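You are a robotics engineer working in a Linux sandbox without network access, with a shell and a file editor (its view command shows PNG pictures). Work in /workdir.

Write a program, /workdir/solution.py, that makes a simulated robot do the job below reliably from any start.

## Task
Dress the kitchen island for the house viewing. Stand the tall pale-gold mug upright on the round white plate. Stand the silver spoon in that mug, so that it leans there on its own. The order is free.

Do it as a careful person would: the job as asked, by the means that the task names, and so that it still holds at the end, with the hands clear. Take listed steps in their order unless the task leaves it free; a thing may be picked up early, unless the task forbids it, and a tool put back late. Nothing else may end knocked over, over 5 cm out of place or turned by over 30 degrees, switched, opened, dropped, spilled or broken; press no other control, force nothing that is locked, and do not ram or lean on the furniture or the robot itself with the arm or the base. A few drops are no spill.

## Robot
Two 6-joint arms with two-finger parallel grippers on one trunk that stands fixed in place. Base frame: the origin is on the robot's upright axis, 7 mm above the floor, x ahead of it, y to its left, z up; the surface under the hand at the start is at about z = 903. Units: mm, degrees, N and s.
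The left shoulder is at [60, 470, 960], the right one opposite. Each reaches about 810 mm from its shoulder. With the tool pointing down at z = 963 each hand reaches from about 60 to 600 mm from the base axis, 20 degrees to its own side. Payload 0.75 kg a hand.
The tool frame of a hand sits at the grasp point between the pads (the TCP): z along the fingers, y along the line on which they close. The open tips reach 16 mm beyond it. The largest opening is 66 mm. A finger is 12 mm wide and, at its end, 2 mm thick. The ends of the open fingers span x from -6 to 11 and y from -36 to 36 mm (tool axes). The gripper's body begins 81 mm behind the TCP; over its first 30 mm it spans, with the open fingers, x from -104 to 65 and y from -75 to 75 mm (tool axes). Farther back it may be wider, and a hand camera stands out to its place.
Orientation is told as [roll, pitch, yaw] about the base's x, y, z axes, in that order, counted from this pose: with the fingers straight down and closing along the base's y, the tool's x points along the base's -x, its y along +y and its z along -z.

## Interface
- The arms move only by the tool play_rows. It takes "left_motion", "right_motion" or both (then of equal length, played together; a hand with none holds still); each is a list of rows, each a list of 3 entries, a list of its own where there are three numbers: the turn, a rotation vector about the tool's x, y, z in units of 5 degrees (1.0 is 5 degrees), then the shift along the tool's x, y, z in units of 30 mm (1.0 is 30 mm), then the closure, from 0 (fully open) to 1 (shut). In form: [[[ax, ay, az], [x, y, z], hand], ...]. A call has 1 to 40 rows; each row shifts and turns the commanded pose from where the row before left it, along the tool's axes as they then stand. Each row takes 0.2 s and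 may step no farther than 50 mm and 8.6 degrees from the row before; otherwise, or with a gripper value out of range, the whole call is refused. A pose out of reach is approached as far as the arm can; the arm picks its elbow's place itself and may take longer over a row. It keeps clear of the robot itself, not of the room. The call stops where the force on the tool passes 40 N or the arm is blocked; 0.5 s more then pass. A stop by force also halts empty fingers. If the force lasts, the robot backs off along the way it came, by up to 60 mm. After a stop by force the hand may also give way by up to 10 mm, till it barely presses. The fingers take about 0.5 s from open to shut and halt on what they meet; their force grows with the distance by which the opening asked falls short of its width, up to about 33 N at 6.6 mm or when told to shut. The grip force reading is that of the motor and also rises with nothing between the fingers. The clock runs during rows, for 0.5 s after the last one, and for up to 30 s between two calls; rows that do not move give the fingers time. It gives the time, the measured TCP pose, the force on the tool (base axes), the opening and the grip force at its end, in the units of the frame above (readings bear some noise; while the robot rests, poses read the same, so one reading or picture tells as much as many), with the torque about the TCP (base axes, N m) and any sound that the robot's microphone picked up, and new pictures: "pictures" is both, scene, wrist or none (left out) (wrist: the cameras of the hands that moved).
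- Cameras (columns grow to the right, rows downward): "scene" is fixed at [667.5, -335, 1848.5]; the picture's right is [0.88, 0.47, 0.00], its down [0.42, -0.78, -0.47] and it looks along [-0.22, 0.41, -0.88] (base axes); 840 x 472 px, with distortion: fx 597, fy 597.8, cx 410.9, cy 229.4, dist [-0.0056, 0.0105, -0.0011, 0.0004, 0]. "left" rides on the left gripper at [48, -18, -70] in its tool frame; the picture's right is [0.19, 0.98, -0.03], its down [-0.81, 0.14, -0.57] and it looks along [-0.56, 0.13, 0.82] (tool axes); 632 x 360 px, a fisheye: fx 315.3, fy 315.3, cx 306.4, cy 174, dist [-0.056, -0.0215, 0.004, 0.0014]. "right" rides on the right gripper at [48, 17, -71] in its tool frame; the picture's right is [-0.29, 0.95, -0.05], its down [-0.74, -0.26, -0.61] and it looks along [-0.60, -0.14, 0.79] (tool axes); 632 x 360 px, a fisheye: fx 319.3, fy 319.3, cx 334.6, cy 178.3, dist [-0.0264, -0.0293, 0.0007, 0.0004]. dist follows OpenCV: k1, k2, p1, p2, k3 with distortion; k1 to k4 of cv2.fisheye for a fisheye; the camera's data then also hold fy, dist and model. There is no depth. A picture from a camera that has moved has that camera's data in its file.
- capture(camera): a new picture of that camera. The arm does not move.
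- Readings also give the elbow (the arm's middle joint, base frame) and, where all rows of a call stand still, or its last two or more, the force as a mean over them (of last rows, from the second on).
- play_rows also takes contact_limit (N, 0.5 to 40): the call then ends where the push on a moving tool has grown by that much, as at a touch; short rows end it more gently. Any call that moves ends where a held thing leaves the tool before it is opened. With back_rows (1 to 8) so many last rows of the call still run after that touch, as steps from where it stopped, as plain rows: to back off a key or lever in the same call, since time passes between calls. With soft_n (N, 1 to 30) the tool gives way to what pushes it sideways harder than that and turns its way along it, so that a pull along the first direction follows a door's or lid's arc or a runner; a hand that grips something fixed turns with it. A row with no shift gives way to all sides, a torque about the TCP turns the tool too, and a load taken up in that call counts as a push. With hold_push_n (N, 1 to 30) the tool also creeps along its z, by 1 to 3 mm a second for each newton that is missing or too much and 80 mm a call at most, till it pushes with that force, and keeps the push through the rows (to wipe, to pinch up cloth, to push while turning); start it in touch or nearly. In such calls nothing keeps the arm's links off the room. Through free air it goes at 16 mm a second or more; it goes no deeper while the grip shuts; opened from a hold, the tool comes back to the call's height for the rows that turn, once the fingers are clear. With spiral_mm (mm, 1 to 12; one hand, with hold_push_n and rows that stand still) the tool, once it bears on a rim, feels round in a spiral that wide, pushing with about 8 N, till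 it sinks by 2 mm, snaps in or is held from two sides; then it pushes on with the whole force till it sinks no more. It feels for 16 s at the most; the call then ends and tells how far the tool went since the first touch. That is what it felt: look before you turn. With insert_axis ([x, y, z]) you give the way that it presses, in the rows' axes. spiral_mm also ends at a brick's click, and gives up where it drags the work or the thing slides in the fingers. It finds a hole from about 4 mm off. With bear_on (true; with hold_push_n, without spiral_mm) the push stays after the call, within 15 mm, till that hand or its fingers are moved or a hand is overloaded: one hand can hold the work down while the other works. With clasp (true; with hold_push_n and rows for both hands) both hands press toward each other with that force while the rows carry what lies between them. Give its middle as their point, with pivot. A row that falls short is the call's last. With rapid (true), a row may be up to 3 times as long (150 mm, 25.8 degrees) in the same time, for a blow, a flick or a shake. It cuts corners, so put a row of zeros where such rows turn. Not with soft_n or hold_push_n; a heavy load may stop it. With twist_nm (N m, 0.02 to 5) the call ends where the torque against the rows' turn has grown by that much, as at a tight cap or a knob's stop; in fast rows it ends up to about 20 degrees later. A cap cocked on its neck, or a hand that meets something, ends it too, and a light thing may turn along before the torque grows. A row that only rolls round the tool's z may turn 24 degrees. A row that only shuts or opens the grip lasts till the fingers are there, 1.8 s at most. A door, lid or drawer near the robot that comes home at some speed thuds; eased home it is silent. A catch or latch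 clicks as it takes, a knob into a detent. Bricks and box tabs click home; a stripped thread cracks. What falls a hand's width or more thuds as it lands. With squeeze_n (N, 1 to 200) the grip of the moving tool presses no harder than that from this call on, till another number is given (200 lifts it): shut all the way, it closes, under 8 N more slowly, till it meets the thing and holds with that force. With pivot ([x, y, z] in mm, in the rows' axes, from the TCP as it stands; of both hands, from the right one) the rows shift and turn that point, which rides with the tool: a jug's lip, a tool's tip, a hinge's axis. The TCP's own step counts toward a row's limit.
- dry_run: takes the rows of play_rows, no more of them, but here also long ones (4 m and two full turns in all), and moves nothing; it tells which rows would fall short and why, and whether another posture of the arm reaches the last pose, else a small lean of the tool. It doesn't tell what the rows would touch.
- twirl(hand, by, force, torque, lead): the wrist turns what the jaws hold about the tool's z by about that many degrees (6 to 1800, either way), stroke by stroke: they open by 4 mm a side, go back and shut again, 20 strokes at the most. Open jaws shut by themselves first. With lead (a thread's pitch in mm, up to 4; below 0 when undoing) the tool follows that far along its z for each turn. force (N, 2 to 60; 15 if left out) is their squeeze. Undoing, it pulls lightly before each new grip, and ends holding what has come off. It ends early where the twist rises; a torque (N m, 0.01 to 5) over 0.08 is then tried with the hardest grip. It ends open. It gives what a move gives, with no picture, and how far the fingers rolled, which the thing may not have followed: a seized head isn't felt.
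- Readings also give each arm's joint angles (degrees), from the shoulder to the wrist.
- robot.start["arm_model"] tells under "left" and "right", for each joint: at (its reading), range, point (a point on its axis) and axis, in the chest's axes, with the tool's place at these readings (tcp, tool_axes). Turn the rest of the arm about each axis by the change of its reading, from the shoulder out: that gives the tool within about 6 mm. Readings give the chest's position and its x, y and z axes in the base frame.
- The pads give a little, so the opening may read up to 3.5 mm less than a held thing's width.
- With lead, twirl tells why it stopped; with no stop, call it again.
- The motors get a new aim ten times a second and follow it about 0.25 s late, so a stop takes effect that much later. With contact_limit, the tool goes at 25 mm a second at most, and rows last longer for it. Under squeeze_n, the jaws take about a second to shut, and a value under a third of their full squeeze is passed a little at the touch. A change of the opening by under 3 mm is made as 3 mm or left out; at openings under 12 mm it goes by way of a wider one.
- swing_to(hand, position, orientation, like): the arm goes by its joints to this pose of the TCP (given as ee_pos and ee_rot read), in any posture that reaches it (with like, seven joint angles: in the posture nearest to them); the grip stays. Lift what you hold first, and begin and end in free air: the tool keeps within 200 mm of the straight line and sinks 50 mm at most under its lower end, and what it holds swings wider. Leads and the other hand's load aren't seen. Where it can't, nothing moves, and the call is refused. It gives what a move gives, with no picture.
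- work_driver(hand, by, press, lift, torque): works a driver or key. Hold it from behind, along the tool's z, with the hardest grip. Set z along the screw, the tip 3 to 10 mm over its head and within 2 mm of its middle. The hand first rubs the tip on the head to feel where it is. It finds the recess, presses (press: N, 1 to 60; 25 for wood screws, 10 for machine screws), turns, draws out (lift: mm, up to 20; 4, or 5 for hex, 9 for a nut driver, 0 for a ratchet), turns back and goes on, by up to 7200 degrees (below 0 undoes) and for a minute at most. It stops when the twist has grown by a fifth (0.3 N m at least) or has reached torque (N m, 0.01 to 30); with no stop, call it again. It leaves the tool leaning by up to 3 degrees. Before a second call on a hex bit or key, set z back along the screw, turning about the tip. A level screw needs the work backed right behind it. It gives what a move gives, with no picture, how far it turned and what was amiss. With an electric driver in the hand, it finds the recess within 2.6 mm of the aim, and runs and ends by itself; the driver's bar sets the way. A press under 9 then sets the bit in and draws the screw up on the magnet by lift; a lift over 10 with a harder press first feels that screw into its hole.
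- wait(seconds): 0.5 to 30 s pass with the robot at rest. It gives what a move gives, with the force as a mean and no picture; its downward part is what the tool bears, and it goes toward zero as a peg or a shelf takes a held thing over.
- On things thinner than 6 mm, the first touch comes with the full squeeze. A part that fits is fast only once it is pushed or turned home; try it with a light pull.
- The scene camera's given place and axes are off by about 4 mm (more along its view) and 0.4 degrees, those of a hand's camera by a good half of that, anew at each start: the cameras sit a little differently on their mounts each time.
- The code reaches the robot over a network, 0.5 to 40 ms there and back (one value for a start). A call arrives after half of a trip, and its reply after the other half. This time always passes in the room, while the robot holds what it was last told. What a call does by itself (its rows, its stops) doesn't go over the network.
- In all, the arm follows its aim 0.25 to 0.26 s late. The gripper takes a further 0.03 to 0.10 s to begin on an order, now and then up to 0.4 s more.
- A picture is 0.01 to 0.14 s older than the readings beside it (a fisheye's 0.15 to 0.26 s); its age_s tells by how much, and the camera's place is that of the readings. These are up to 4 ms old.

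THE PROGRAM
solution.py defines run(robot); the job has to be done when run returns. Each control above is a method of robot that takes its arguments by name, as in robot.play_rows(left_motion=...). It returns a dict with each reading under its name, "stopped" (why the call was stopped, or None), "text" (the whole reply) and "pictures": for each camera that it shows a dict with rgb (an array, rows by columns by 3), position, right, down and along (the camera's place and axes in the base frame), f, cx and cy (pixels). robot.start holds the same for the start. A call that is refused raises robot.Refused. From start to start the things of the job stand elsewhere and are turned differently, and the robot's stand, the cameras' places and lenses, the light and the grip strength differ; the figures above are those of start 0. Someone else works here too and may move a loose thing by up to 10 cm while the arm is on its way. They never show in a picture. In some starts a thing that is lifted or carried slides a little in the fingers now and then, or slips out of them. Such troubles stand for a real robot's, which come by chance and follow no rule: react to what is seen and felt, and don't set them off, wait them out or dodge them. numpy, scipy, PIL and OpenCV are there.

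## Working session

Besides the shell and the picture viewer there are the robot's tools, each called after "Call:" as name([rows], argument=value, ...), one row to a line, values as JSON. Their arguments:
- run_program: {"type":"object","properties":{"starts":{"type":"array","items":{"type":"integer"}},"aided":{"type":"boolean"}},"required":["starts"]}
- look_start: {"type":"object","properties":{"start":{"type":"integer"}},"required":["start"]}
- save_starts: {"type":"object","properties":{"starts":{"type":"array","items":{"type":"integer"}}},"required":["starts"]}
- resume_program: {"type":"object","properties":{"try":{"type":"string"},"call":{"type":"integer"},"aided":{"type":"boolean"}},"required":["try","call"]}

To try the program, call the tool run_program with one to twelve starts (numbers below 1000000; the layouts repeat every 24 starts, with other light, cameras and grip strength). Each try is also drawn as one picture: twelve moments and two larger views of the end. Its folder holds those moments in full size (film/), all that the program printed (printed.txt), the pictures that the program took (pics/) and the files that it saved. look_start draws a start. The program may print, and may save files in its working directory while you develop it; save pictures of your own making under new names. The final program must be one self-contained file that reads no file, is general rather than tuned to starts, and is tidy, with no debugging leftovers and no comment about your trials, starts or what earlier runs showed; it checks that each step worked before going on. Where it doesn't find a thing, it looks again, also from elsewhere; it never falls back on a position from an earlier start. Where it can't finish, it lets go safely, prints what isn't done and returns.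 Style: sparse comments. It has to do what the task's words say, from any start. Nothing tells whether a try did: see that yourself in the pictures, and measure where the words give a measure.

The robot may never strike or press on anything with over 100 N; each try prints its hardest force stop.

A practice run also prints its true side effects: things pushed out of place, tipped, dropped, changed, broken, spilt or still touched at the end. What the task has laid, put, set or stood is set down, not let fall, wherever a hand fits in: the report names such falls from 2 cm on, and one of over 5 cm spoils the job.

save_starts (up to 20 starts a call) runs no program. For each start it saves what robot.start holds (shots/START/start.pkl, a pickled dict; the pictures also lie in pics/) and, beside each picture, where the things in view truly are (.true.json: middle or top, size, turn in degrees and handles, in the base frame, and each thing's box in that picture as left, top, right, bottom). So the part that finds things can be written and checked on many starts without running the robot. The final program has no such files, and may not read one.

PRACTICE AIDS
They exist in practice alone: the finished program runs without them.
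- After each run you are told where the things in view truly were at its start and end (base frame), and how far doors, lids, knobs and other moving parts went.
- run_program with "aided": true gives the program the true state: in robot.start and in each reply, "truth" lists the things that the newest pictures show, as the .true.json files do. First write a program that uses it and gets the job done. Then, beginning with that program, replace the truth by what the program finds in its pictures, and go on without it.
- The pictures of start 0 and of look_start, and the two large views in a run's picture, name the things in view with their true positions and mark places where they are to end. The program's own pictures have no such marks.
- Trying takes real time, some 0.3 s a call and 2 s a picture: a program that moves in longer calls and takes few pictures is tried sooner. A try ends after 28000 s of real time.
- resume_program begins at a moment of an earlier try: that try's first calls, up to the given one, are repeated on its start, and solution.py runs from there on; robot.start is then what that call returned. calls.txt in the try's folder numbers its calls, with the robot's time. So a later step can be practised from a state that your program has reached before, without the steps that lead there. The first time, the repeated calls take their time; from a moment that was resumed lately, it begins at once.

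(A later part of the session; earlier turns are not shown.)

```bash
cd /workdir; cat dev/d_task.py
```

```text
# ---------------------------------------------------------------- planning
# A hold is the pose of a hand in a thing's grip frame. Plans are tuples that begin with their leeway.

MUG_PINCH, SPOON_PINCH = np.array([3.0, 0, 9]), np.array([3.0, 0, 10])
MUG_OPENING, SPOON_OPENING, CARRY_HEIGHT = 31.0, 28.0, 39.0
SPOON_PITCH, SPOON_POINT = 112.0, np.array([33.5, 0, 15])
SCANT, AMPLE = 3.0, 8.0


def pinch_pose(point, azimuth, pitch, pinch=SPOON_PINCH):
    R = aim(azimuth, pitch)
    return point - R @ pinch, R


def first_ample(plans):
    """The first plan with ample leeway, else the one with the most."""
    seen = []
    for plan in plans:
        if plan[0] >= AMPLE:
            return plan
        seen.append(plan)
    return best(seen)


def outward(hand, point):
    return bearing(point[:2] - shoulder(hand)[:2])


def hands_near(point):
    return sorted(HANDS, key=lambda hand: np.linalg.norm(point[:2] - shoulder(hand)[:2]))


def on_plate(x):
    return off_plate(x, place_of(x, MUG)) < 24 and not fallen(x)


def off_spoon(x, place):
    spine = to_world(x, SPOON, np.linspace(SPOON_END, SPOON_POINT, 11))
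    return np.linalg.norm(spine[:, :2] - place, axis=1).min()


def headway(x, pose):
    """Height of the hand's body over the island and the plate."""
    points = pose[0] + np.vstack(HAND_HULLS) @ pose[1].T
    over_plate = np.linalg.norm(points[:, :2] - place_of(x, PLATE), axis=1) < PLATE_RADIUS + 20
    return (points[:, 2] - PLATE_HEIGHT * over_plate).min() - x[TABLE]


def with_mug(x, place, yaw):
    x = x.copy()
    lift = PLATE_FLOOR if off_plate(x, place) < 40 else 0
    x[[MUG, MUG + 1, MUG + YAW, MUG + LIFT, MUG + DIP, MUG + ROLL]] = *place, yaw, lift, 0, 0
    return x


def way_out(hold, back, aside=0.0):
    """The shift, in the mug's frame, that takes the fingers off its rim or out of its handle."""
    if hold[0][2] > 30:
        return -back * hold[1][:, 2]
    return np.array([-aside, -back * np.sign(hold[1][1, 2]), 0])


def mug_pose(x, hold, back=0.0, aside=0.0):
    return compose(grip_frame(x, MUG), shifted(hold, way_out(hold, back, aside)))


def aloft(x, hold, pose):
    """The hand's pose, raised or lowered till the lowest point of the held mug is at carrying height."""
    grip, R = compose(pose, inverted(hold))
    lowest = grip[2] + ((MUG_HULL - GRIP[MUG]) @ R[2]).min() * x[MUG + SIZE] / 100
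    return raised(pose, x[TABLE] + CARRY_HEIGHT - lowest)


def hover_pose(x, hold):
    return aloft(x, hold, mug_pose(x, hold))


def mug_leeway(hand, x, hold, taking):
    """As leeway, for taking the mug or leaving it; under its weight the elbow needs more bend, most of all to lift."""
    hover = hover_pose(x, hold)
    bends = x[LIFTING_BEND] + [0, 7] if taking else [50, 65]
    ease = np.interp(inverse(hand, *hover)[2], [11, 38, *bends, 170], [-10, -1, SCANT, AMPLE, 45])
    return min(ease, leeway(hand, [mug_pose(x, hold), mug_pose(x, hold, 100 if taking else 60), hover]))


def rim_holds(x):
    """Holds on the upper half of the lying mug's rim, one finger inside, from its top down."""
    top = bearing(frame_of(x, MUG)[1][2])
    for pitch, angle, azimuth in product((40, 60), sorted(range(-105, 106, 15), key=abs), (90, -90)):
        wall = rot_z(top + angle) @ [mug_radius(139) - 2, 0, 139] - GRIP[MUG]
        yield compose((wall * x[MUG + SIZE] / 100, rot_z(top + angle) @ rot_y(5)),
                      pinch_pose(0, azimuth, pitch, MUG_PINCH))


def mug_grasps(hand, x):
    """Leeway and hold of the ways to take the mug by its handle or, if it lies, by its rim."""
    if fallen(x):
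        grasps = [(min(mug_leeway(hand, x, hold, True), headway(x, mug_pose(x, hold)) - 12), hold)
                  for hold in rim_holds(x)]
        return sorted(grasps, key=lambda grasp: -min(grasp[0], 2 * AMPLE))[:3]
    azimuth = -90 if to_local(x, MUG, shoulder(hand))[1] > 0 else 90
    holds = [pinch_pose(0, azimuth, pitch, MUG_PINCH) for pitch in (22, 13, 32, 40)]
    return [(mug_leeway(hand, x, hold, True), hold) for hold in holds]


def mug_grasp(hand, x):
    return best(mug_grasps(hand, x))


def easy_yaw(hand, x, hold, place):
    """The mug's yaw at a new place for which the hand need not turn much."""
    return outward(hand, place) - bearing(hold[1][:, 2]) if fallen(x) else x[MUG + YAW]


def carry_leeway(hand, x, goal, hold):
    margin = mug_leeway(hand, goal, hold, False)
    if margin < 0:
        return margin
    ends = inverse(hand, *hover_pose(x, hold)), inverse(hand, *hover_pose(goal, hold))
    route = [aloft(x, hold, forward(hand, q)) for q in stations(*ends)]
    if fallen(x):
        return min(margin, leeway(hand, route), *(headway(x, pose) - 12 for pose in route))
    tilt = np.degrees(np.arccos(min(1, *(R[2] @ hold[1][2] for _, R in route))))
    return min(margin, leeway(hand, route), 28 - tilt)


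def placing(hand, x, hold):
    """Leeway and outcome of setting the mug on the plate, turned as little as will do."""
    plate = place_of(x, PLATE)
    goals = (with_mug(x, plate - short * heading(outward(hand, plate))[:2], easy_yaw(hand, x, hold, plate) + turn)
             for short in (2, 10) for turn in sorted(range(-120, 121, 8), key=abs))
    return first_ample((carry_leeway(hand, x, goal, hold), goal) for goal in goals)


def mug_plan(x):
    """Leeway, hand, hold and outcome of taking the mug straight to the plate."""
    def plan(hand, margin, hold):
        hopeful = margin > -4 and off_plate(x, shoulder(hand)[:2]) < UPPER_ARM + FOREARM + HAND - 10
        then, goal = placing(hand, x, hold) if hopeful else (-99, x)
        return min(margin, then), hand, hold, goal

    return first_ample(plan(hand, *grasp) for hand in hands_near(place_of(x, PLATE)) for grasp in mug_grasps(hand, x))


def spoon_frame(x):
    """Grip frame of the lying spoon, with part of its roll as far as the table allows."""
    roll = np.clip(0.6 * x[SPOON + ROLL], -11, 11) * (abs(x[SPOON + ROLL]) < 45)
    return to_world(x, SPOON, GRIP[SPOON]), rot_z(x[SPOON + YAW]) @ rot([roll, 0, 0])


def spoon_grasp(hand, x):
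    """Leeway, skew and pitch of a hand that takes the lying spoon by its handle."""
    def plan(skew, pitch):
        pose = compose(spoon_frame(x), pinch_pose(0, 180 + skew, pitch))
        margin = leeway(hand, [pose, raised(pose, 40)]) + 4
        return min(margin, off_mug(x, swept(hand, [pose]), 0) - 15) if margin > 0 else margin, skew, pitch

    return first_ample(plan(skew, SPOON_PITCH + change)
                       for skew in (0, -12, 12, -24, 24) for change in (0, -8, 6, -16))


def hanging_pose(x, hold, point, azimuth, tilt):
    """The hand's pose with the spoon's point there, swung outward by tilt from plumb."""
    grip, axes = inverted(hold)
    chord = axes @ (SPOON_POINT - GRIP[SPOON]) * x[SPOON + SIZE] / 100
    R = aim(azimuth, np.degrees(np.arcsin(unit(chord)[2])) - tilt) @ rot_z(-bearing(chord))
    return point - R @ (grip + chord), R


def dipping_route(x, hold, azimuth, tilt, shares=(1, 0.7, 0.4, 0.1)):
    """Poses that take the spoon's point down the mug's axis, from over its rim (1) to its floor (0)."""
    floor, rim = to_world(x, MUG, [MUG_FLOOR * UP, MUG_HEIGHT * UP])
    return [hanging_pose(x, hold, floor + s * (rim + 25 * UP - floor), azimuth, 1 + tilt - (1 - s) * min(tilt, 19))
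            for s in shares]


def resting_pose(hand, x, hold, azimuth):
    """The pose that brings the spoon's point nearest to the mug's floor, with the fingers off the rim."""
    floor, rim = to_world(x, MUG, [MUG_FLOOR * UP, MUG_HEIGHT * UP])
    poses = (hanging_pose(x, hold, floor + 0.8 * min(lean, 0) * heading(azimuth), azimuth, lean)
             for lean in (-12, -8, -4, 1, 6, 11))
    p, R = first_ample((leeway(hand, [raised(pose, 15)]) + 5, pose) for pose in poses)[1]
    fingers = p + np.vstack(finger_hulls(SPOON_OPENING)) @ R.T - rim
    over_rim = abs(np.hypot(fingers[:, 0], fingers[:, 1]) - 42) < 8
    return raised((p, R), 2 - fingers[over_rim, 2].min(initial=2))


def spoon_stances(hand, x, hold, side=1, start=None):
    """Leeway, azimuth and tilt of the ways to lower the spoon into the mug."""
    for tilt in (10, 19, 24, 29):
        for aside in (15, 30, 0, 50, -15, -30, -50):
            azimuth = outward(hand, place_of(x, MUG)) + side * aside
            route = dipping_route(x, hold, azimuth, tilt)
            approach = line(start, route[0], 20)[3:] if start else []
            yield leeway(hand, approach + route) + 3, azimuth, tilt


def spoon_plan(x):
    """Leeway and hand for standing the spoon in the mug as things are."""
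    def plan(hand):
        margin, _, pitch = spoon_grasp(hand, x)
        steep = (stance for stance in spoon_stances(hand, x, pinch_pose(0, 180, pitch)) if stance[2] < 20)
        return min(margin, first_ample(steep)[0]), hand

    return first_ample(plan(hand) for hand in hands_near(place_of(x, SPOON)))


def erecting_routes(hand, x, start, pitch):
    """Leeway, legs, azimuth and tilt of the ways from the lying spoon to one that hangs beside the mug."""
    hold, point = pinch_pose(0, 180, pitch), start[0] + start[1] @ SPOON_PINCH
    spine = (np.linspace(0, SPOON_POINT - GRIP[SPOON] - 11 * UP, 5) - hold[0]) @ hold[1]
    body = np.vstack([spine, 1.15 * np.vstack(HAND_HULLS) + 25 * UP])
    away = unit(np.append(point[:2] - place_of(x, MUG), 0))
    for lift in (26, 100, 190):
        for margin, azimuth, tilt in spoon_stances(hand, x, hold, -np.sign(inverse(hand, *start)[5])):
            aside = azimuth - outward(hand, place_of(x, MUG))
            erect = pinch_pose(point + (lift + 150) * UP, outward(hand, point) + aside, pitch - 94)
            turn = [raised((p, R), point[2] + lift - p[2] - (body @ R[2]).min())
                    for p, R in joint_line(hand, inverse(hand, *raised(start, 26)), inverse(hand, *erect), 0.5)]
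            rise = line(turn[-1], shifted(dipping_route(x, hold, azimuth, tilt)[0], 110 * away), 14)
            route = (turn + rise)[::3]
            gap = min(off_mug(x, np.vstack([p + spine @ R.T for p, R in route]), 0) - 10,
                      off_mug(x, swept(hand, route[::2]), 0) - 15)
            yield min(margin, leeway(hand, route) + 4, gap), (turn, rise), azimuth, tilt


def direct_plan(x, spoon_lies):
    """The first step of a plan without stopovers, with the leeway of the whole."""
    if on_plate(x):
        return spoon_plan(x)
    margin, hand, hold, goal = mug_plan(x)
    if not spoon_lies or margin < -AMPLE:
        return margin, hand, hold, goal
    after = spoon_plan(goal)[0] if off_spoon(x, place_of(x, PLATE)) > 65 else -99
    before, spoon_hand = spoon_plan(x)
    if after >= min(before, AMPLE) or fallen(x):
        return min(margin, after), hand, hold, goal
    return min(margin, before), spoon_hand


def stopover_plans(x, spoon_lies, ground):
    """Leeway, hand, hold and outcome of first moving the mug to a free spot, nearest spots first."""
    places = np.mgrid[ground[0][0]:ground[1][0]:35, ground[0][1]:ground[1][1]:35].reshape(2, -1).T
    grasps = [(hand, *grasp) for hand in HANDS for grasp in mug_grasps(hand, x)]
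    needed = max(min(max(grasp[1] for grasp in grasps) - 1, AMPLE), -3)
    grasps = [(hand, hold) for hand, margin, hold in grasps if margin > needed][:3]
    for place in sorted(places, key=lambda place: np.linalg.norm(place - place_of(x, MUG))):
        if off_plate(x, place) < x[PLATE + SIZE] / 100 * PLATE_RADIUS + 52 or spoon_lies and off_spoon(x, place) < 75:
            continue
        for turn, (hand, hold) in product((0, -20, 20, -45, 45, -80, 80), grasps):
            goal = with_mug(x, place, easy_yaw(hand, x, hold, place) + turn)
            if carry_leeway(hand, x, goal, hold) > needed - 1:
                then = max(mug_grasp(h, goal)[0] for h in HANDS) if fallen(x) else direct_plan(goal, spoon_lies)[0]
                yield then + 2, hand, hold, goal


def drag_grasp(hand, x, thing):
    """Leeway and hold of a hand that pinches the handle of a lying thing from above, as steeply as it can."""
    point, axes = grip_frame(x, thing)
    bar = axes[:, 2 if thing == MUG else 0]

    def plan(pitch, aside, side):
        along = aim(outward(hand, point) + aside, pitch)[:, 2]
        across = side * unit(np.cross(bar, along))
        R = np.c_[np.cross(across, along), across, along]
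        pose = point - R @ SPOON_PINCH, R
        margin = min(leeway(hand, [pose, raised(pose, 45)]), 55 - 100 * abs(across[2]))
        if margin > -AMPLE:
            points = np.vstack(arm_hulls(hand, *pose, SPOON_OPENING))
            gap = min(headway(x, pose), off_mug(x, points, 0, 0) + 8 if thing == MUG else off_mug(x, points, 0) - 10)
            margin = min(margin, max(gap, gap / 8))
        return margin, compose(inverted((point, axes)), pose)

    choices = product((90, 75, 62, 52, 45, 38), (0, -20, 20, -40, 40, -65, 65), (1, -1))
    return first_ample(plan(*choice) for choice in choices)


def footprint(x, thing):
    spine = np.linspace(SPOON_END, SPOON_POINT, 11)
    hull = {MUG: np.vstack([MUG_HULL, RING * 37 + 76 * UP]), PLATE: RING * PLATE_RADIUS, SPOON: spine}[thing]
    return to_world(x, thing, hull)


def drag_plans(x, thing, others, ground):
    """Leeway, hand, hold and end pose of dragging a lying thing to where it can be taken, short ways first."""
    point, axes = grip_frame(x, thing)
    shape = (footprint(x, thing) - point) @ axes
    obstacles = cKDTree(np.vstack([footprint(x, other)[:, :2] for other in others]))
    grasps = [(*drag_grasp(hand, x, thing), hand) for hand in hands_near(point)]
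    needed = np.clip(best(grasps)[0] - 2, -1, 3)
    moves = product(range(-200, 81, 40), range(-200, 201, 40), range(-125, 126, 25))
    for dx, dy, turn in sorted(moves, key=np.linalg.norm)[1:]:
        frame = point + [dx, dy, 0], rot_z(turn) @ axes
        stages = [(p + shape @ R.T)[:, :2] for p, R in (between((point, axes), frame, s / 4) for s in range(5))]
        gaps = [obstacles.query(stage)[0].min() for stage in stages]
        if min(gaps) < min(gaps[0] - 3, 20) or gaps[-1] < 25 or stages[-1][:, 0].mean() < ground[0][0]:
            continue
        goal = Belief(x, np.eye(len(x))).put(thing, frame, 1, 1, 1).x
        for margin, hold, hand in grasps:
            if margin > needed:
                end = compose(frame, hold)
                way = leeway(hand, line(compose((point, axes), hold), end, 40)) + max(AMPLE + 2 - margin, 0)
                yield min(way, way > 0 and TAKING[thing](hand, goal)[0] - 6), hand, hold, end


TAKING = {MUG: mug_grasp, SPOON: spoon_grasp}


# --------------------------------------------------------------------- job

class Job:
    def __init__(self, robot):
        self.robot, self.reply, self.belief = robot, robot.start, Belief()
        self.arms = {hand: Arm(self, hand) for hand in HANDS}
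        self.spoon_lies, self.spoon_in, self.ground, self.error_limit = True, False, None, 34

    @property
    def x(self):
        return self.belief.x

    def other(self, arm):
        return self.arms[HANDS[arm.hand == "left"]]
< truncated lines 325-392 >
... hand, votes):
        """Measure the mug from close by, adding to the votes on its handle; gives a belief with the spoon in it."""
        if not self.watch(self.take_arm(hand), to_world(self.x, MUG, [10, 0, 95]), (200, 240, 300, 380, 480)):
            return self.belief.copy()
        view = self.view(hand)
        if not self.accept(self.belief.matched(view, MUG, False).with_handle(view, votes), MUG):
            raise Setback("the mug is not where it was")
        votes += self.belief.handle_votes(view)
        self.confirm(view, PLATE)
        return self.belief.with_spoon_in_mug(view)

    def survey(self):
        """Find all three things afresh."""
        for arm in self.arms.values():
            arm.park()
        view = self.view("scene")
        for thing in (PLATE, MUG):
            if not self.confirm(view, thing):
                guess = self.guess(view, thing)
                if not (self.accept(guess, thing, FOUND) or self.search(thing, place_of(guess.x, thing))):
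                    raise Impasse(f"the {NAMES[thing]} is not to be seen")
        if fallen(self.x):
            self.spoon_in, self.spoon_lies = False, self.accept(self.belief.discovered(view, SPOON), SPOON, FOUND)
            return
        near, far = hands_near(place_of(self.x, MUG))
        votes = self.belief.handle_votes(view)
        leaning = self.look_into_mug(near, votes)
        lying = self.belief.discovered(view, SPOON)
        unseen = not self.spoon_lies and leaning.score < SURE[SPOON] and lying.score < FOUND[SPOON]
        if unseen or self.belief.spread(MUG + YAW) > 15:
            hints = max(leaning.score - 0.25, 0) + 0.3 * max(self.belief.with_spoon_in_mug(view).score - 0.35, 0)
            leaning = self.look_into_mug(far, votes)
            leaning.score = max(leaning.score, 0.25) + hints
            lying = self.belief.discovered(view, SPOON)
        odds = leaning.score - lying.score + (-0.15 if self.spoon_lies else 0.15)
        self.spoon_in = odds > 0 and self.accept(leaning, SPOON)
        self.spoon_lies = not self.spoon_in and (
            self.accept(lying, SPOON, FOUND) or self.search(SPOON, place_of(lying.x, SPOON)))

    def views_of(self, arm, target):
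        """Pictures of a hand's surroundings, in which its target has been found again."""
        other = self.other(arm)
        views = [self.view(camera) for camera in ["scene"] + [other.hand] * (not other.parked)]
        if not (any([self.confirm(view, target) for view in views]) or any(self.find(view, target) for view in views)
                or all(view.hides(self.x, target) for view in views)):
            raise Setback(f"the {NAMES[target]} is not to be seen")
        return views

    def sight_hand(self, arm, views):
        """Measure a hand's error by where its fingers show."""
        guess = self.belief.put(FINGERS, arm.reading, 12, 2, 2).reset(OPENING, [arm.width], [0.1])
        total, belief = guess.sighted([view.masking(self.x, [self.other(arm).hand]) for view in views], FINGERS)
        (p, R), (p_read, R_read) = grip_frame(belief.x, FINGERS), arm.reading
        if total:
            error = np.r_[p - p_read, rotvec(R @ R_read.T)]
            self.belief = belief.reset(ERROR[arm.hand].start, error, Belief.HAND_SPREAD / 2)

    def sight(self, arm, views, thing, holds, doubts):
        """The likeliest of the holds, corrected by the pictures; the first is the expected one."""
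        guesses = [self.belief.put(thing, compose(arm.pose, inverted(hold)), *doubts) for hold in holds]
        results = [guess.loosen(thing + LIFT, [8]).sighted(views, thing) for guess in guesses]
        _, self.belief = best((total + 0.15 * (i == 0), belief) for i, (total, belief) in enumerate(results))
        return compose(inverted(grip_frame(self.x, thing)), arm.pose)

    def sight_mug(self, arm, hold):
        """The hand's own camera tells how the mug sits in it, the others where it is."""
        slips = [(hold[0], hold[1] @ rot_y(slip)) for slip in (0, -15, 15, -30, 30, -45, 45)]
        self.belief.reset(ERROR[arm.hand].start, self.x[ERROR[arm.hand]], [0.1] * 6)
        hold = self.sight(arm, [self.view(arm.hand)], MUG, slips, (4, 4, 6))
        holds, doubts = ([hold], (8, 3, 2)) if self.belief.score else (slips, (8, 4, 5))
        return self.sight(arm, self.views_of(arm, PLATE), MUG, holds, doubts)

    def sight_spoon(self, arm, hold):
        views = self.views_of(arm, MUG)
        self.sight_hand(arm, views)
        views = [view.masking(self.x, HANDS).without_rims(self.x) for view in views]
        slips = [compose((0, rot([twist, 0, 0]) @ rot_y(-droop)), hold)
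                 for droop in (0, 14, -14, 28, 42) for twist in ((90, -90) if arm.width < 4 else (0,))]
        return self.sight(arm, views, SPOON, slips, (3.5, 0.1, 4))

    # The mug

    def take_mug(self, arm, hold):
        self.expect(arm, MUG)
        for back, aside in ((85, 15), (45, 0)):
            arm.move(mug_pose(self.x, hold, back, aside), within=6)
            self.expect(arm, MUG)
        arm.grip(MUG_OPENING)
        arm.move(mug_pose(self.x, hold, 22), 6)
        self.confirm(self.view(arm.hand), MUG)
        arm.move(mug_pose(self.x, hold), 5, within=2.5)
        arm.grip(0)
        if not (1.5 if fallen(self.x) else 4) < arm.width < 14:
            raise Setback("the fingers have missed the mug")

    def carry_mug(self, arm, grasp, goal):
        """Bring the mug over its new place; gives the hold as it is by then."""
        hold, offset = grasp, place_of(goal, MUG) - place_of(goal, PLATE)
        arm.move(raised(hover_pose(self.x, hold), 6), 6, within=9)
        for _ in range(4):
            with suppress(Strain):
                for pose in arm.arc(hover_pose(goal, hold)):
                    arm.move(aloft(self.x, hold, pose), 12, within=6)
            hold = self.sight_mug(arm, grasp)
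            if on_plate(goal) and off_plate(self.x, place_of(goal, PLATE)) > 15:
                margin, goal = placing(arm.hand, self.x, hold)
                offset = place_of(goal, MUG) - place_of(goal, PLATE)
                if margin < 0:
                    raise Setback("the plate has been moved out of reach")
            else:
                goal = with_mug(self.x, place_of(self.x, PLATE) + offset, goal[MUG + YAW])
            # Drawing back strains a stretched arm, so a place a little too far out will do.
            miss = place_of(self.x, MUG) - place_of(goal, MUG) - 4 * heading(outward(arm.hand, arm.pose[0]))[:2]
            if np.linalg.norm(miss) < 11 and mug_tilt(self.x) < 7:
                break
        if np.linalg.norm(miss) > 22:
            raise Setback("the mug does not get to its place")
        return hold

    def set_mug_down(self, arm, hold):
        """Gives how far above the expected height the hand has come to rest."""
        for _ in range(4):
            held = self.belief.put(MUG, compose(arm.pose, inverted(hold)), 1, 1, 1).x
            place, yaw, out = place_of(held, MUG), held[MUG + YAW], heading(outward(arm.hand, arm.pose[0]))
            drawn_back = (wrist(*arm.pose) - wrist(*mug_pose(with_mug(held, place, yaw), hold))) @ out
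            goal = with_mug(held, place + np.clip(drawn_back + 1, 0, 8) * out[:2], yaw)
            self.belief = self.belief.put(MUG, grip_frame(goal, MUG), 0.1, 5, 0.1).loosen(MUG, [7, 7])
            with suppress(Strain):
                return arm.touch_down(mug_pose(goal, hold), 14, 6.5)
        raise Setback("the mug cannot be set down")

    def move_mug(self, arm, hold, goal):
        back = 140 if leeway(arm.hand, [mug_pose(self.x, hold, 140, 25)]) > 0 else 100
        arm.travel(mug_pose(self.x, hold, back, 25))
        self.watch(self.other(arm), to_world(goal, MUG, 60 * UP), (280, 340, 420, 520, 640),
                   line(hover_pose(self.x, hold), hover_pose(goal, hold), 90))
        height = 0
        try:
            self.take_mug(arm, hold)
            height = self.set_mug_down(arm, self.carry_mug(arm, hold, goal))
        except Setback:
            arm.put_back()
            raise
        finally:
            arm.let_go(MUG_OPENING, arm.pose[1] @ hold[1].T @ way_out(hold, 110), dip=3 + max(height, 0))

    # The spoon

    def take_spoon(self, arm):
        """Gives the pose and the pitch with which the spoon was taken."""
        _, skew, pitch = spoon_grasp(arm.hand, self.x)
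        hold = pinch_pose(0, 180 + skew, pitch)
        arm.travel(raised(compose(spoon_frame(self.x), hold), 95))
        self.expect(arm, SPOON)
        arm.opening = SPOON_OPENING + 12
        arm.move(raised(compose(spoon_frame(self.x), hold), 42), within=6)
        self.expect(arm, SPOON)
        arm.opening = SPOON_OPENING + abs(skew) / 3
        arm.touch_down(compose(spoon_frame(self.x), hold), 26, 10)
        arm.grip(0)
        start = arm.pose
        if 0.5 < arm.width < 17:
            arm.follow(line(start, raised(start, 16), 4))
        if not 0.5 < arm.width < 17:
            raise Setback("the fingers have missed the spoon")
        return start, pitch

    def dip_spoon(self, arm, grasp, azimuth, tilt):
        """Bring the hanging spoon over the mug and lower it to the floor."""
        for _ in range(6):
            before = place_of(self.x, MUG)
            hold = self.sight_spoon(arm, grasp)
            moved = np.linalg.norm(place_of(self.x, MUG) - before) > 15
            if moved or leeway(arm.hand, dipping_route(self.x, hold, azimuth, tilt)) < 0:
                side = 1 if wrap(azimuth - outward(arm.hand, before)) > 0 else -1
                margin, azimuth, tilt = first_ample(spoon_stances(arm.hand, self.x, hold, side, arm.pose))
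                if margin < -5:
                    raise Setback("the spoon cannot be brought over the mug")
            top = dipping_route(self.x, hold, azimuth, tilt)[0]
            if apart(arm.pose, top) < 10:
                break
            if top[0][2] > arm.pose[0][2] + 8:
                arm.move(raised(arm.pose, top[0][2] - arm.pose[0][2]), within=6)
            arm.move(top, 9, within=4)
        for pose in dipping_route(self.x, hold, azimuth, tilt, (1, 0.75, 0.5, 0.25)):
            arm.move(pose, 8, within=4)
        self.sight_hand(arm, self.views_of(arm, MUG))
        if np.hypot(*to_local(self.x, MUG, compose(arm.pose, inverted(hold))[0])[:2]) > MUG_RIM + 5:
            raise Setback("the spoon has gone down beside the mug")
        arm.follow(line(arm.pose, resting_pose(arm.hand, self.x, hold, azimuth), 4))

    def stand_spoon(self, arm):
        self.watch(arm, to_world(self.x, SPOON, [-65, 0, 0]), (130, 170, 220, 280))
        self.belief.loosen(SPOON, [5, 5, 2, 1, 0, 1.5, 9])
        if not self.find(self.view(arm.hand), SPOON) or spoon_grasp(arm.hand, self.x)[0] < -3:
            raise Setback("the spoon is not where it was")
        hold = pinch_pose(0, 180, SPOON_PITCH)
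        stances = [pose for aside in (-30, 30) for pose in
                   dipping_route(self.x, hold, outward(arm.hand, place_of(self.x, MUG)) + aside, 10, (1, 0))]
        self.watch(self.other(arm), to_world(self.x, MUG, MUG_HEIGHT * UP), (220, 270, 330, 400, 500, 620),
                   [raised(compose(spoon_frame(self.x), hold), 95), *stances])
        try:
            start, pitch = self.take_spoon(arm)
            _, (turn, rise), azimuth, tilt = first_ample(erecting_routes(arm.hand, self.x, start, pitch))
            arm.follow(line(arm.pose, turn[0], 6) + turn)
            self.belief.forget(arm.hand)
            arm.follow(rise)
            self.dip_spoon(arm, pinch_pose(0, 180, pitch), azimuth, tilt)
            self.spoon_lies = False
        except Setback:
            arm.put_back()
            raise
        finally:
            arm.let_go(SPOON_OPENING - 5, 50 * UP - 55 * arm.pose[1][:, 2])

    # The whole

    def drag(self, thing, arm, hold, end):
        """Slide a lying thing over the island by its handle."""
        def grasp(height):
            return raised(compose(grip_frame(self.x, thing), hold), height)

        arm.travel(shifted(grasp(50), -60 * grasp(0)[1][:, 2]))
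        try:
            self.expect(arm, thing)
            arm.opening = SPOON_OPENING
            arm.move(grasp(42), within=6)
            self.expect(arm, thing)
            arm.touch_down(grasp(0), 26, 10)
            arm.grip(0)
            if arm.width < 0.5:
                raise Setback(f"the fingers have missed the {NAMES[thing]}")
            height = arm.pose[0][2] + 6
            arm.move(raised(arm.pose, 6), 4, within=5)
            arm.move(raised(end, height - end[0][2]), 7, within=8)
        finally:
            arm.let_go(SPOON_OPENING, 60 * UP - 50 * arm.pose[1][:, 2])

    def next_step(self):
        if self.ground is None:
            places = np.array([place_of(self.x, thing) for thing in (MUG, PLATE, SPOON)[:2 + self.spoon_lies]])
            self.ground = places.min(0) - [70, 80], places.max(0) + [0, 80]
        things = (MUG, PLATE, SPOON)[:2 + self.spoon_lies]
        lying = MUG if fallen(self.x) else SPOON
        margin = max(TAKING[lying](hand, self.x)[0] for hand in HANDS) if lying in things else AMPLE
        if margin < (5 if lying == MUG else 2):
            stay = (margin if margin > 2 else -4,)
            plan = first_ample(chain([stay], drag_plans(self.x, lying, set(things) - {lying}, self.ground)))
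            if plan is not stay:
                return self.drag(lying, self.take_arm(plan[1]), *plan[2:])
        plan = direct_plan(self.x, self.spoon_lies)
        if plan[0] < np.clip(max(mug_grasp(hand, self.x)[0] for hand in HANDS) - 1, 0, SCANT):
            plan = first_ample(chain([(plan[0] + 3, *plan[1:])], stopover_plans(self.x, self.spoon_lies, self.ground)))
        margin, hand, *mug_move = plan
        if margin < -1:
            raise Impasse("the things cannot be brought together")
        if mug_move:
            self.move_mug(self.take_arm(hand), *mug_move)
        else:
            self.stand_spoon(self.take_arm(hand))

    def undone(self):
        return (["the mug does not stand on the plate"] * (not on_plate(self.x))
                + ["the spoon is not seen in the mug"] * (not self.spoon_in))

    def run(self):
        patience, undone = 26, ["the mug and the spoon have not been placed"]
        while patience >= 0:
            patience -= 1
            try:
                self.survey()
                undone = self.undone()
                if patience < 0 or on_plate(self.x) and not self.spoon_lies:
                    break
                self.next_step()
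            except Setback as trouble:
                print("Setback:", trouble)
                patience -= 5 * isinstance(trouble, Impasse)
                self.x[LIFTING_BEND] += 4 * isinstance(trouble, Strain)
        for arm in self.arms.values():
            with suppress(Setback):
                arm.park()
        print("Not done: " + "; ".join(undone) if undone else "Done.")


def run(robot):
    Job(robot).run()
```

```bash
cd /workdir; sed -n 322,395p dev/d_task.py
```

```text
    def other(self, arm):
        return self.arms[HANDS[arm.hand == "left"]]

    def take_arm(self, hand):
        self.other(self.arms[hand]).park()
        return self.arms[hand]

    # Looking

    def picture(self, camera):
        return self.robot.capture(camera=camera)["pictures"][camera]

    def view(self, camera):
        picture = dict(self.picture(camera))
        if camera in self.arms:
            picture["position"] = picture["position"] + self.arms[camera].reading[1] @ self.arms[camera].mount
        return View(camera, picture, {hand: (*arm.reading, arm.width) for hand, arm in self.arms.items()}, self.x)

    def accept(self, belief, thing, scores=SURE):
        if belief.score > scores[thing]:
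            self.belief = belief
        return belief.score > scores[thing]

    def confirm(self, view, thing):
        """Whether the thing shows about where it is believed to be."""
        belief = self.belief.copy().loosen(thing, [2, 2, 1, 0.3]).matched(view, thing)
        error = np.linalg.norm(belief.x[ERROR[view.name]][:3]) if view.name in ERROR else 0
        if error > self.error_limit and belief.score > SURE[thing]:
            # Likelier a moved thing than a hand so far off, unless it keeps coming up.
            self.error_limit += 5
            return False
        return self.accept(belief, thing)

    def find(self, view, thing):
        return self.confirm(view, thing) or self.accept(self.belief.discovered(view, thing), thing, FOUND)

    def guess(self, view, thing):
        belief = self.belief.discovered(view, thing)
        return best_of([belief, self.belief.with_mug_fallen(view)]) if thing == MUG else belief

    def expect(self, arm, thing):
        if not self.confirm(self.view(arm.hand), thing):
            raise Setback(f"the {NAMES[thing]} is not where it was")

    def watch(self, arm, point, distances, other_poses=()):
        """Bring a hand's camera to bear on a point, clear of the other arm in those poses, if it can."""
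        other = self.other(arm)
        taken = cKDTree(swept(other.hand, [other.pose, *other_poses]))
        for distance in distances:
            for pitch in (80, 70, 60, 50):
                R = aim(outward(arm.hand, point), pitch)
                pose = point - distance * R @ unit([-0.45, 0.18 * SIDE[arm.hand], 1]), R
                if (leeway(arm.hand, [pose]) > 3 and room(self.x, arm.hand, [pose]) > 70
                        and taken.query(swept(arm.hand, [pose]))[0].min() > 90):
                    arm.travel(pose)
                    return True
        return False

    def search(self, thing, hint):
        """Look for a thing with the hands' cameras: at a hinted place, then all over the island."""
        spots = [(hands_near(hint)[0], np.append(hint, self.x[TABLE]))]
        spots += [(hand, (shoulder(hand) + 560 * heading(-SIDE[hand] * inward)) * [1, 1, 0] + self.x[TABLE] * UP)
                  for hand in hands_near(hint) for inward in (45, 15, -15)]
        for hand, spot in spots:
            if (self.watch(self.take_arm(hand), spot, (220, 280, 340, 420))
                    and self.accept(self.guess(self.view(hand), thing), thing, FOUND)):
                return True
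        return False

    def look_into_mug(self, hand, votes):
        """Measure the mug from close by, adding to the votes on its handle; gives a belief with the spoon in it."""
        if not self.watch(self.take_arm(hand), to_world(self.x, MUG, [10, 0, 95]), (200, 240, 300, 380, 480)):
            return self.belief.copy()
```

```bash
cd /workdir; cat dev/c_motion.py
```

```text
# ------------------------------------------------------------------ motion

JOINT_LOW = np.array([-130, -90, 37, -150, 12, -166])
JOINT_HIGH = np.array([130, 66, 168, 150, 121, 166])
JOINT_ENDS = [-170, -100, 30, -173, 0, -173], [170, 69, 175, 173, 125, 173]
STRETCHED = 75


def leeway(hand, poses):
    """Degrees by which the joints stay off their limits and off a straight elbow or wrist."""
    q = np.array([inverse(hand, *pose) for pose in poses])
    margins = np.minimum(q - JOINT_LOW, JOINT_HIGH - q)
    margins[:, 2] = np.minimum(margins[:, 2], 0.45 * margins[:, 2])
    straight = q[:, 4] < 28
    margins[straight, 3:] = np.maximum(margins[straight, 3:], margins[straight, 3:] / 10)
    return margins.min()


def eased(steps):
    s = np.linspace(0, 1, int(1.5 * steps) + 2)[1:]
    return s * s * (3 - 2 * s)


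def line(start, goal, step=12.0):
    return [between(start, goal, s) for s in eased(apart(start, goal) / step)]


def joint_line(hand, a, b, pace=1.0):
    return [forward(hand, a + s * (b - a)) for s in eased(np.max(abs(b - a) / [5, 5, 6, 10, 8, 10]) / pace)]


def stations(a, b):
    return np.linspace(a, b, int(np.max(abs(b - a) / [9, 12, 20, 30, 20, 30])) + 2)[1:]


def gentle_step(q):
    """Degrees a row for each joint: the straighter the arm, the sooner a jerk reads as a push."""
    haste = 1 + (max(q[2] - 56, 0) / 9) ** 2
    return np.array([8, 0.5 * haste, 0.35 * haste, 12, 12, 12])


def swept(hand, poses):
    return np.vstack([hull for pose in poses for hull in arm_hulls(hand, *pose, FULL_OPENING)])


def off_mug(x, points, headroom=70, handle=32):
    """Least gap between the points and the mug, with headroom for a spoon in it."""
    local = to_local(x, MUG, points)
    beside = np.hypot(local[:, 0] - np.clip(local[:, 0], 0, handle), local[:, 1]) - 48
    return np.max([beside, local[:, 2] - MUG_HEIGHT - headroom, -local[:, 2]], axis=0).min()


def room(x, hand, poses):
    """Least gap between the arm and the mug or the flat things on the island."""
    points = swept(hand, poses)
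    return min(off_mug(x, points), np.maximum(points[:, 2] - x[TABLE] - PLATE_HEIGHT, 230 - points[:, 0]).min())


class Arm:
    """One arm, steered in believed true poses, with the give of its joints made up for."""

    def __init__(self, job, hand):
        self.job, self.hand = job, hand
        self.order, self.opening, self.trail = self.reading, FULL_OPENING, []
        self.learnt = self.unladen = np.zeros((2, 6))
        self.astray = False
        self.home = np.array([270.0, 690.0 * SIDE[hand], 1150.0]), aim(25 * SIDE[hand], 80)
        self.mount = mount_offset(job.picture(hand), *self.reading, self.width)

    @property
    def reading(self):
        turn = Rotation.from_euler("xyz", self.job.reply[self.hand + "_ee_rot"], degrees=True)
        return np.array(self.job.reply[self.hand + "_ee_pos"], float), turn.as_matrix() @ TOOL_DOWN

    @property
    def pose(self):
        return corrected(self.job.x, self.hand, *self.reading)

    @property
    def width(self):
        return self.job.reply[self.hand + "_width"]

    @property
    def parked(self):
        return apart(self.reading, self.home) < 60

    def joints(self, pose):
        return inverse(self.hand, *corrected(-self.job.x, self.hand, *pose))

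    def poses(self, joints):
        return [corrected(self.job.x, self.hand, *forward(self.hand, q)) for q in joints]

    def lags(self, q):
        """Reading minus order of each joint, while its angle grows and while it shrinks."""
        out = np.sin(np.radians([q[1] + CRANK, q[1] + q[2]])) @ [UPPER_ARM, FOREARM] / 500 - 1
        return self.learnt + [[-0.2, -0.1 + 1.6 * out, -0.6 - 0.9 * out, 0, 0, 0],
                              [0.2, 2.5 + 3.5 * out, 0.4 - 1.7 * out, 0, 0, 0]]

    def call(self, control, **arguments):
        try:
            reply = self.job.reply = getattr(self.job.robot, control)(**arguments)
        except self.job.robot.Refused as refusal:
            raise Setback(str(refusal)) from refusal
        if reply["stopped"] or "out of reach" in reply["text"]:
            q = inverse(self.hand, *self.reading)
            self.order, self.astray = forward(self.hand, q - np.clip(self.lags(q)[0], 0, 2)), not reply["stopped"]
            reason = reply["stopped"] or f"a pose is out of the {self.hand} hand's reach"
            raise (Strain if "force" in reason and q[2] < STRETCHED else Setback)(reason)

    def play(self, orders, rest=1):
        rows, closure = [], 1 - self.opening / FULL_OPENING
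        for p, R in orders:
            shift, turn = p - self.order[0], rotvec(self.order[1].T @ R)
            parts = int(max(np.linalg.norm(shift) / 48, np.linalg.norm(turn) / 8.4)) + 1
            for i in range(parts):
                axes = self.order[1] @ rot(turn * i / parts)
                rows.append([(turn / parts / 5).tolist(), (shift @ axes / parts / 30).tolist(), closure])
            self.order = p, R
        rows += [[[0, 0, 0], [0, 0, 0], closure]] * rest
        for first in range(0, len(rows), 40):
            self.call("play_rows", **{self.hand + "_motion": rows[first:first + 40]})

    def steer(self, poses, learn):
        q, distance = inverse(self.hand, *self.reading), apart(self.pose, poses[-1])
        orders = [inverse(self.hand, *self.order)]
        lag = wrap(q - orders[0])
        for pose in poses:
            goal = np.clip(self.joints(pose), *JOINT_ENDS)
            bounds, drive = self.lags(goal), wrap(goal - q)
            if self.opening == 0 and goal[2] < STRETCHED:
                # With the elbow pulling up too, its friction offsets the shoulder's in the force reading.
                drive[2] += 0.5 * min(drive[1], 0)
            lag, q = np.clip(lag - 12 * drive, *bounds), goal
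            step = wrap(np.clip(q - lag, *JOINT_ENDS) - orders[-1])
            parts = int(np.max(abs(step) / gentle_step(q))) + 1
            orders.extend(orders[-1] + np.linspace(0, step, parts + 1)[1:])
        self.play([forward(self.hand, order) for order in orders[1:]])
        if learn:
            miss = np.clip(wrap(inverse(self.hand, *self.reading) - q), -1.5, 1.5)
            self.learnt = np.clip(self.learnt + np.where(lag == bounds, 1.0, min(distance / 60, 0.5)) * miss, -3, 4)

    def way_here(self):
        """The poses by which the hand has come since its fingers last moved."""
        trail = self.poses(self.trail)
        return trail[:np.argmin([apart(self.pose, pose) for pose in trail]) + 1]

    def follow(self, poses, learn=True):
        self.job.belief.drift(self.hand, apart(self.pose, poses[-1]))
        if self.opening == 0:
            self.trail = [self.joints(pose) for pose in self.way_here() + poses]
        for _ in range(2):
            with suppress(Strain):
                return self.steer(poses, learn)
            poses = poses[np.argmin([apart(self.pose, pose) for pose in poses]):]
            poses = line(self.pose, poses[0], 6) + poses[1:]
        self.steer(poses, learn)

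    def move(self, goal, step=12.0, within=2.0):
        for _ in range(4):
            self.follow(line(self.pose, goal, step))
            if np.linalg.norm(self.pose[0] - goal[0]) < within:
                return
        if np.linalg.norm(self.pose[0] - goal[0]) > 2 * within + 3:
            raise Setback(f"the {self.hand} hand does not get to its place")

    def arc(self, goal):
        """Stations on the way that the joints take to the goal."""
        return self.poses(stations(self.joints(self.pose), self.joints(goal)))

    def travel(self, goal):
        """Go by the joints through free air, lifting the whole arm as far as the things require."""
        self.job.belief.forget(self.hand)
        start, end = self.joints(self.pose), self.joints(goal)
        routes = []
        for lifts in np.ndindex(3, 3):
            stops = [start, *(q - np.eye(6)[1] * np.clip(q[1] + q[2] / 2 - 7, 0, 15 * n)
                              for q, n in zip((start, end), lifts)), end]
            route = [pose for a, b in zip(stops, stops[1:]) for pose in joint_line(self.hand, a, b)]
            gaps = [min(room(self.job.x, self.hand, [pose]), 90) for pose in route[::2]]
            routes.append((min(gaps) + 0.3 * np.mean(gaps) - 2 * sum(lifts), route))
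        self.opening = FULL_OPENING
        self.follow(best(routes)[1])

    def park(self):
        if not self.parked:
            with suppress(Setback):
                self.travel(self.home)
        if self.astray or not self.parked or self.job.reply[self.hand + "_joint angles"][5] < 0:
            turn = Rotation.from_matrix(self.home[1] @ TOOL_DOWN).as_euler("xyz", degrees=True)
            posture = np.insert(inverse(self.hand, *self.home), 2, 0)
            posture[::2] *= -SIDE[self.hand]
            self.call("swing_to", hand=self.hand, position=self.home[0].tolist(), orientation=turn.tolist(),
                      like=posture.tolist())
            self.order, self.astray = self.home, False

    def grip(self, opening):
        self.learnt = self.unladen = self.learnt if self.opening else self.unladen
        self.opening, self.trail = opening, [self.joints(self.pose)]
        self.play([], rest=5)

    def touch_down(self, goal, beyond, firmness):
        """Sink to the goal, or at most that far beyond it, till something bears the hand; gives its height."""
        top = int(np.clip(self.pose[0][2] - goal[0][2], 6, 22))
        self.follow(line(self.pose, raised(goal, top), 6))
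        forces, heights = [], [np.inf, np.inf]
        for level in range(top - 4, -beyond - 12, -4):
            self.follow(line(raised(goal, level + 4), raised(goal, level), 3), learn=False)
            forces.append(self.job.reply[self.hand + "_wrist_force"][2])
            heights.append(self.pose[0][2] - goal[0][2])
            support = heights[-1] - level + 0.6 * (forces[-1] - np.median(forces))
            doubt = 0.7 * max(heights[-1] - 0.4 * beyond, 0) + 3 * max(heights[-3] - heights[-1] - 3, 0)
            if support > firmness + min(doubt, 14) or heights[-1] < -beyond:
                break
        return heights[-1]

    def put_back(self):
        """Take what the hand still holds back along the way that it came, else set it down."""
        for _ in range(4):
            if self.opening > 0 or self.width < 0.5:
                return
            way = self.way_here()[::-1]
            with suppress(Setback):
                return self.follow(line(self.pose, way[0], 8) + way)
        with suppress(Setback):
            self.touch_down(raised(self.pose, -22), 40, 6.5)

    def let_go(self, opening, way_out, dip=0.0):
        """Open the fingers, sink by dip so that nothing hangs on them, and back off as far as the arm can."""
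        start = raised(self.pose, -dip)
        with suppress(Setback):
            self.grip(max(opening, self.opening))
            for share in (0, 0.2) if dip else ():
                self.move(shifted(start, share * way_out), 6, within=6)
        route = line(self.pose, shifted(start, way_out), 8)
        while len(route) > 1 and leeway(self.hand, route[-1:]) < min(leeway(self.hand, route[:1]), 0) - 18:
            route.pop()
        with suppress(Setback):
            self.follow(route)
```

```bash
cd /workdir; cat dev/ev.sh; dev/ev.sh 058_start21 200 290 | cut -c1-260 | head -80
```

```text
#!/bin/bash
# run from to [pattern]
awk -v a=$2 -v b=$3 '{t=substr($0,2,6)+0} t>=a&&t<=b' /workdir/runs/$1/log.txt | grep -E "${4:-follow|STOP|grip|held|==|PRINT|touch}" | sed -E 's/STOPPED.*row ([0-9]*) \([a-z ]*\): the (.{12}).*/STOP \2/; s/ +/ /g; s/\[ /[/g; s/\. / /g; s/([0-9])\.[0-9]([] ])/\1\2/g; s/ \]/]/g; s/ point.*//; s/ plate\[.*//; s/follow (.)[a-z]* [0-9]+/\1/' | sed -E "${X:-s/ spoon\[.*//}" | uniq -c -f2 | sed -E 's/^ *1 //; s/^ *([0-9]+) /\1x/'
[201 #80] r [615 -78 1012] miss [-0 -1 0] [0 -0 -0] F [-1 -1 2] w 9 q [43 46 80 -153 61 162] L [0 4 2 3.] mug[649 -127 996] y115 t1 z921
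[202 #81] r [615 -78 1008] miss [-0 -1 3] [0 -0 -0] F [-6 -7 3] w 9 q [43 46 80 -153 61 162] L [0 4 2 3.] mug[649 -127 995] y115 t1 z920
[204 #82] r [615 -78 1004] miss [0 -0 0] [0 0 -0] F [-13 -14 4] w 9 q [43 47 80 -153 61 162] L [0 4 2 3.] mug[649 -126 987] y115 t1 z912
[205 #83] r [615 -78 1000] miss [-0 -1 1] [0 -0 -0] F [-12 -10 3] w 9 q [43 47 80 -154 62 163] L [0 4 2 3.] mug[649 -127 985] y115 t1 z910
[206 #84] r [615 -78 996] miss [-0 -0 5] [0 -0 -0] F [-10 -8 4] w 9 q [43 48 79 -154 62 163] L [0 4 2 3.] mug[649 -126 985] y115 t1 z910
[208 #85] r [615 -78 992] miss [-0 0 9] [0 -1 0] F [-14 -13 7] w 9 q [43 48 79 -154 63 163] L [0 4 2 3.] mug[649 -125 985] y115 t1 z910
[208 #85] touch None -0.8
[209 #86] grip right 31 31 0 mug[648 -126 984] y115 t0 z910
[210 #87] r [614 -78 998] miss [0 0 3] [-0 0 -0] F [-14 -14 7] w 31 q [43 48 79 -154 62 163] L [-6 -2 0 -2.] mug[648 -126 984] y115 t0 z910
[212 #88] r [597 -83 986] miss [2 -2 20] [1 -1 -0] F [17 13 -1] w 31 q [44 46 84 -154 67 164] L [-12 -17 -2 -3.] mug[648 -126 984] y115 t0 z910
[214 #89] r [597 -83 986] miss [1 -3 21] [1 -1 -0] F [-1 -8 20] w 31 q [44 46 84 -154 67 164] L [-27 -22 -5 -3.] mug[648 -126 984] y115 t0 z910
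[216 #90] r [597 -83 986] miss [2 -2 20] [1 -1 -0] F [-2 -11 27] w 31 q [44 46 84 -154 67 165] L [-30 -28 -7 -4.] mug[648 -126 984] y115 t0 z910
2x[216 #91] STOP arm was bloc
[221 #92] == survey
[229 #93] l [270 690 1150.] miss [-2 2 3] [0 -1 -0] F [8 7 7] w 65 q [50 -14 88 -5 96 25] L [5 -4 -4 -5.]
[241 #95] r [270 -690 1150.] miss [10 -10 -17] [3 1 0] F [8 -7 2] w 66 q [-49 -10 87 5 96 -24] L [-23 -20 -11 -12.]
[247 #97] r [495 -186 1119] miss [-4 7 -21] [-2 2 0] F [-12 -9 -5] w 66 q [35 14 67 -2 70 4] L [-8 -13 -7 -3.]
[247 #98] == stand_spoon right
[262 #100] r [419 -325 1011] miss [-2 -0 -7] [-0 0 0] F [-4 -3 -0] w 66 q [22 0 101 0 69 3] L [-6 -11 -1 2.]
[277 #103] l [360 66 1231] miss [-9 -2 0] [0 -0 0] F [-2 4 -0] w 65 q [-57 9 52 8 78 -10] L [0 -7 0 2.]
[283 #104] r [498 -361 1015] miss [0 1 -0] [0 0 0] F [-20 -0 -5] w 66 q [4 18 75 22 87 89] L [-2 -10 -4 -2.]
[286 #106] r [497 -360 962] miss [-2 1 -0] [-0 1 0] F [2 -0 6] w 40 q [4 19 86 22 75 87] L [2 -8 -8 -4.] mug[648 -126 984] y115 t0 z910
[288 #108] r [496 -359 942] miss [-1 -0 -6] [0 0 -0] F [19 0 -0] w 27 q [5 19 91 22 69 85] L [3 -2 -4 -3.] mug[648 -126 984] y115 t0 z910
[289 #109] r [496 -359 938] miss [-0 -0 -2] [-0 -0 -0] F [8 -0 5] w 27 q [5 19 91 22 68 85] L [3 -2 -4 -3.] mug[648 -126 984] y115 t0 z910
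```

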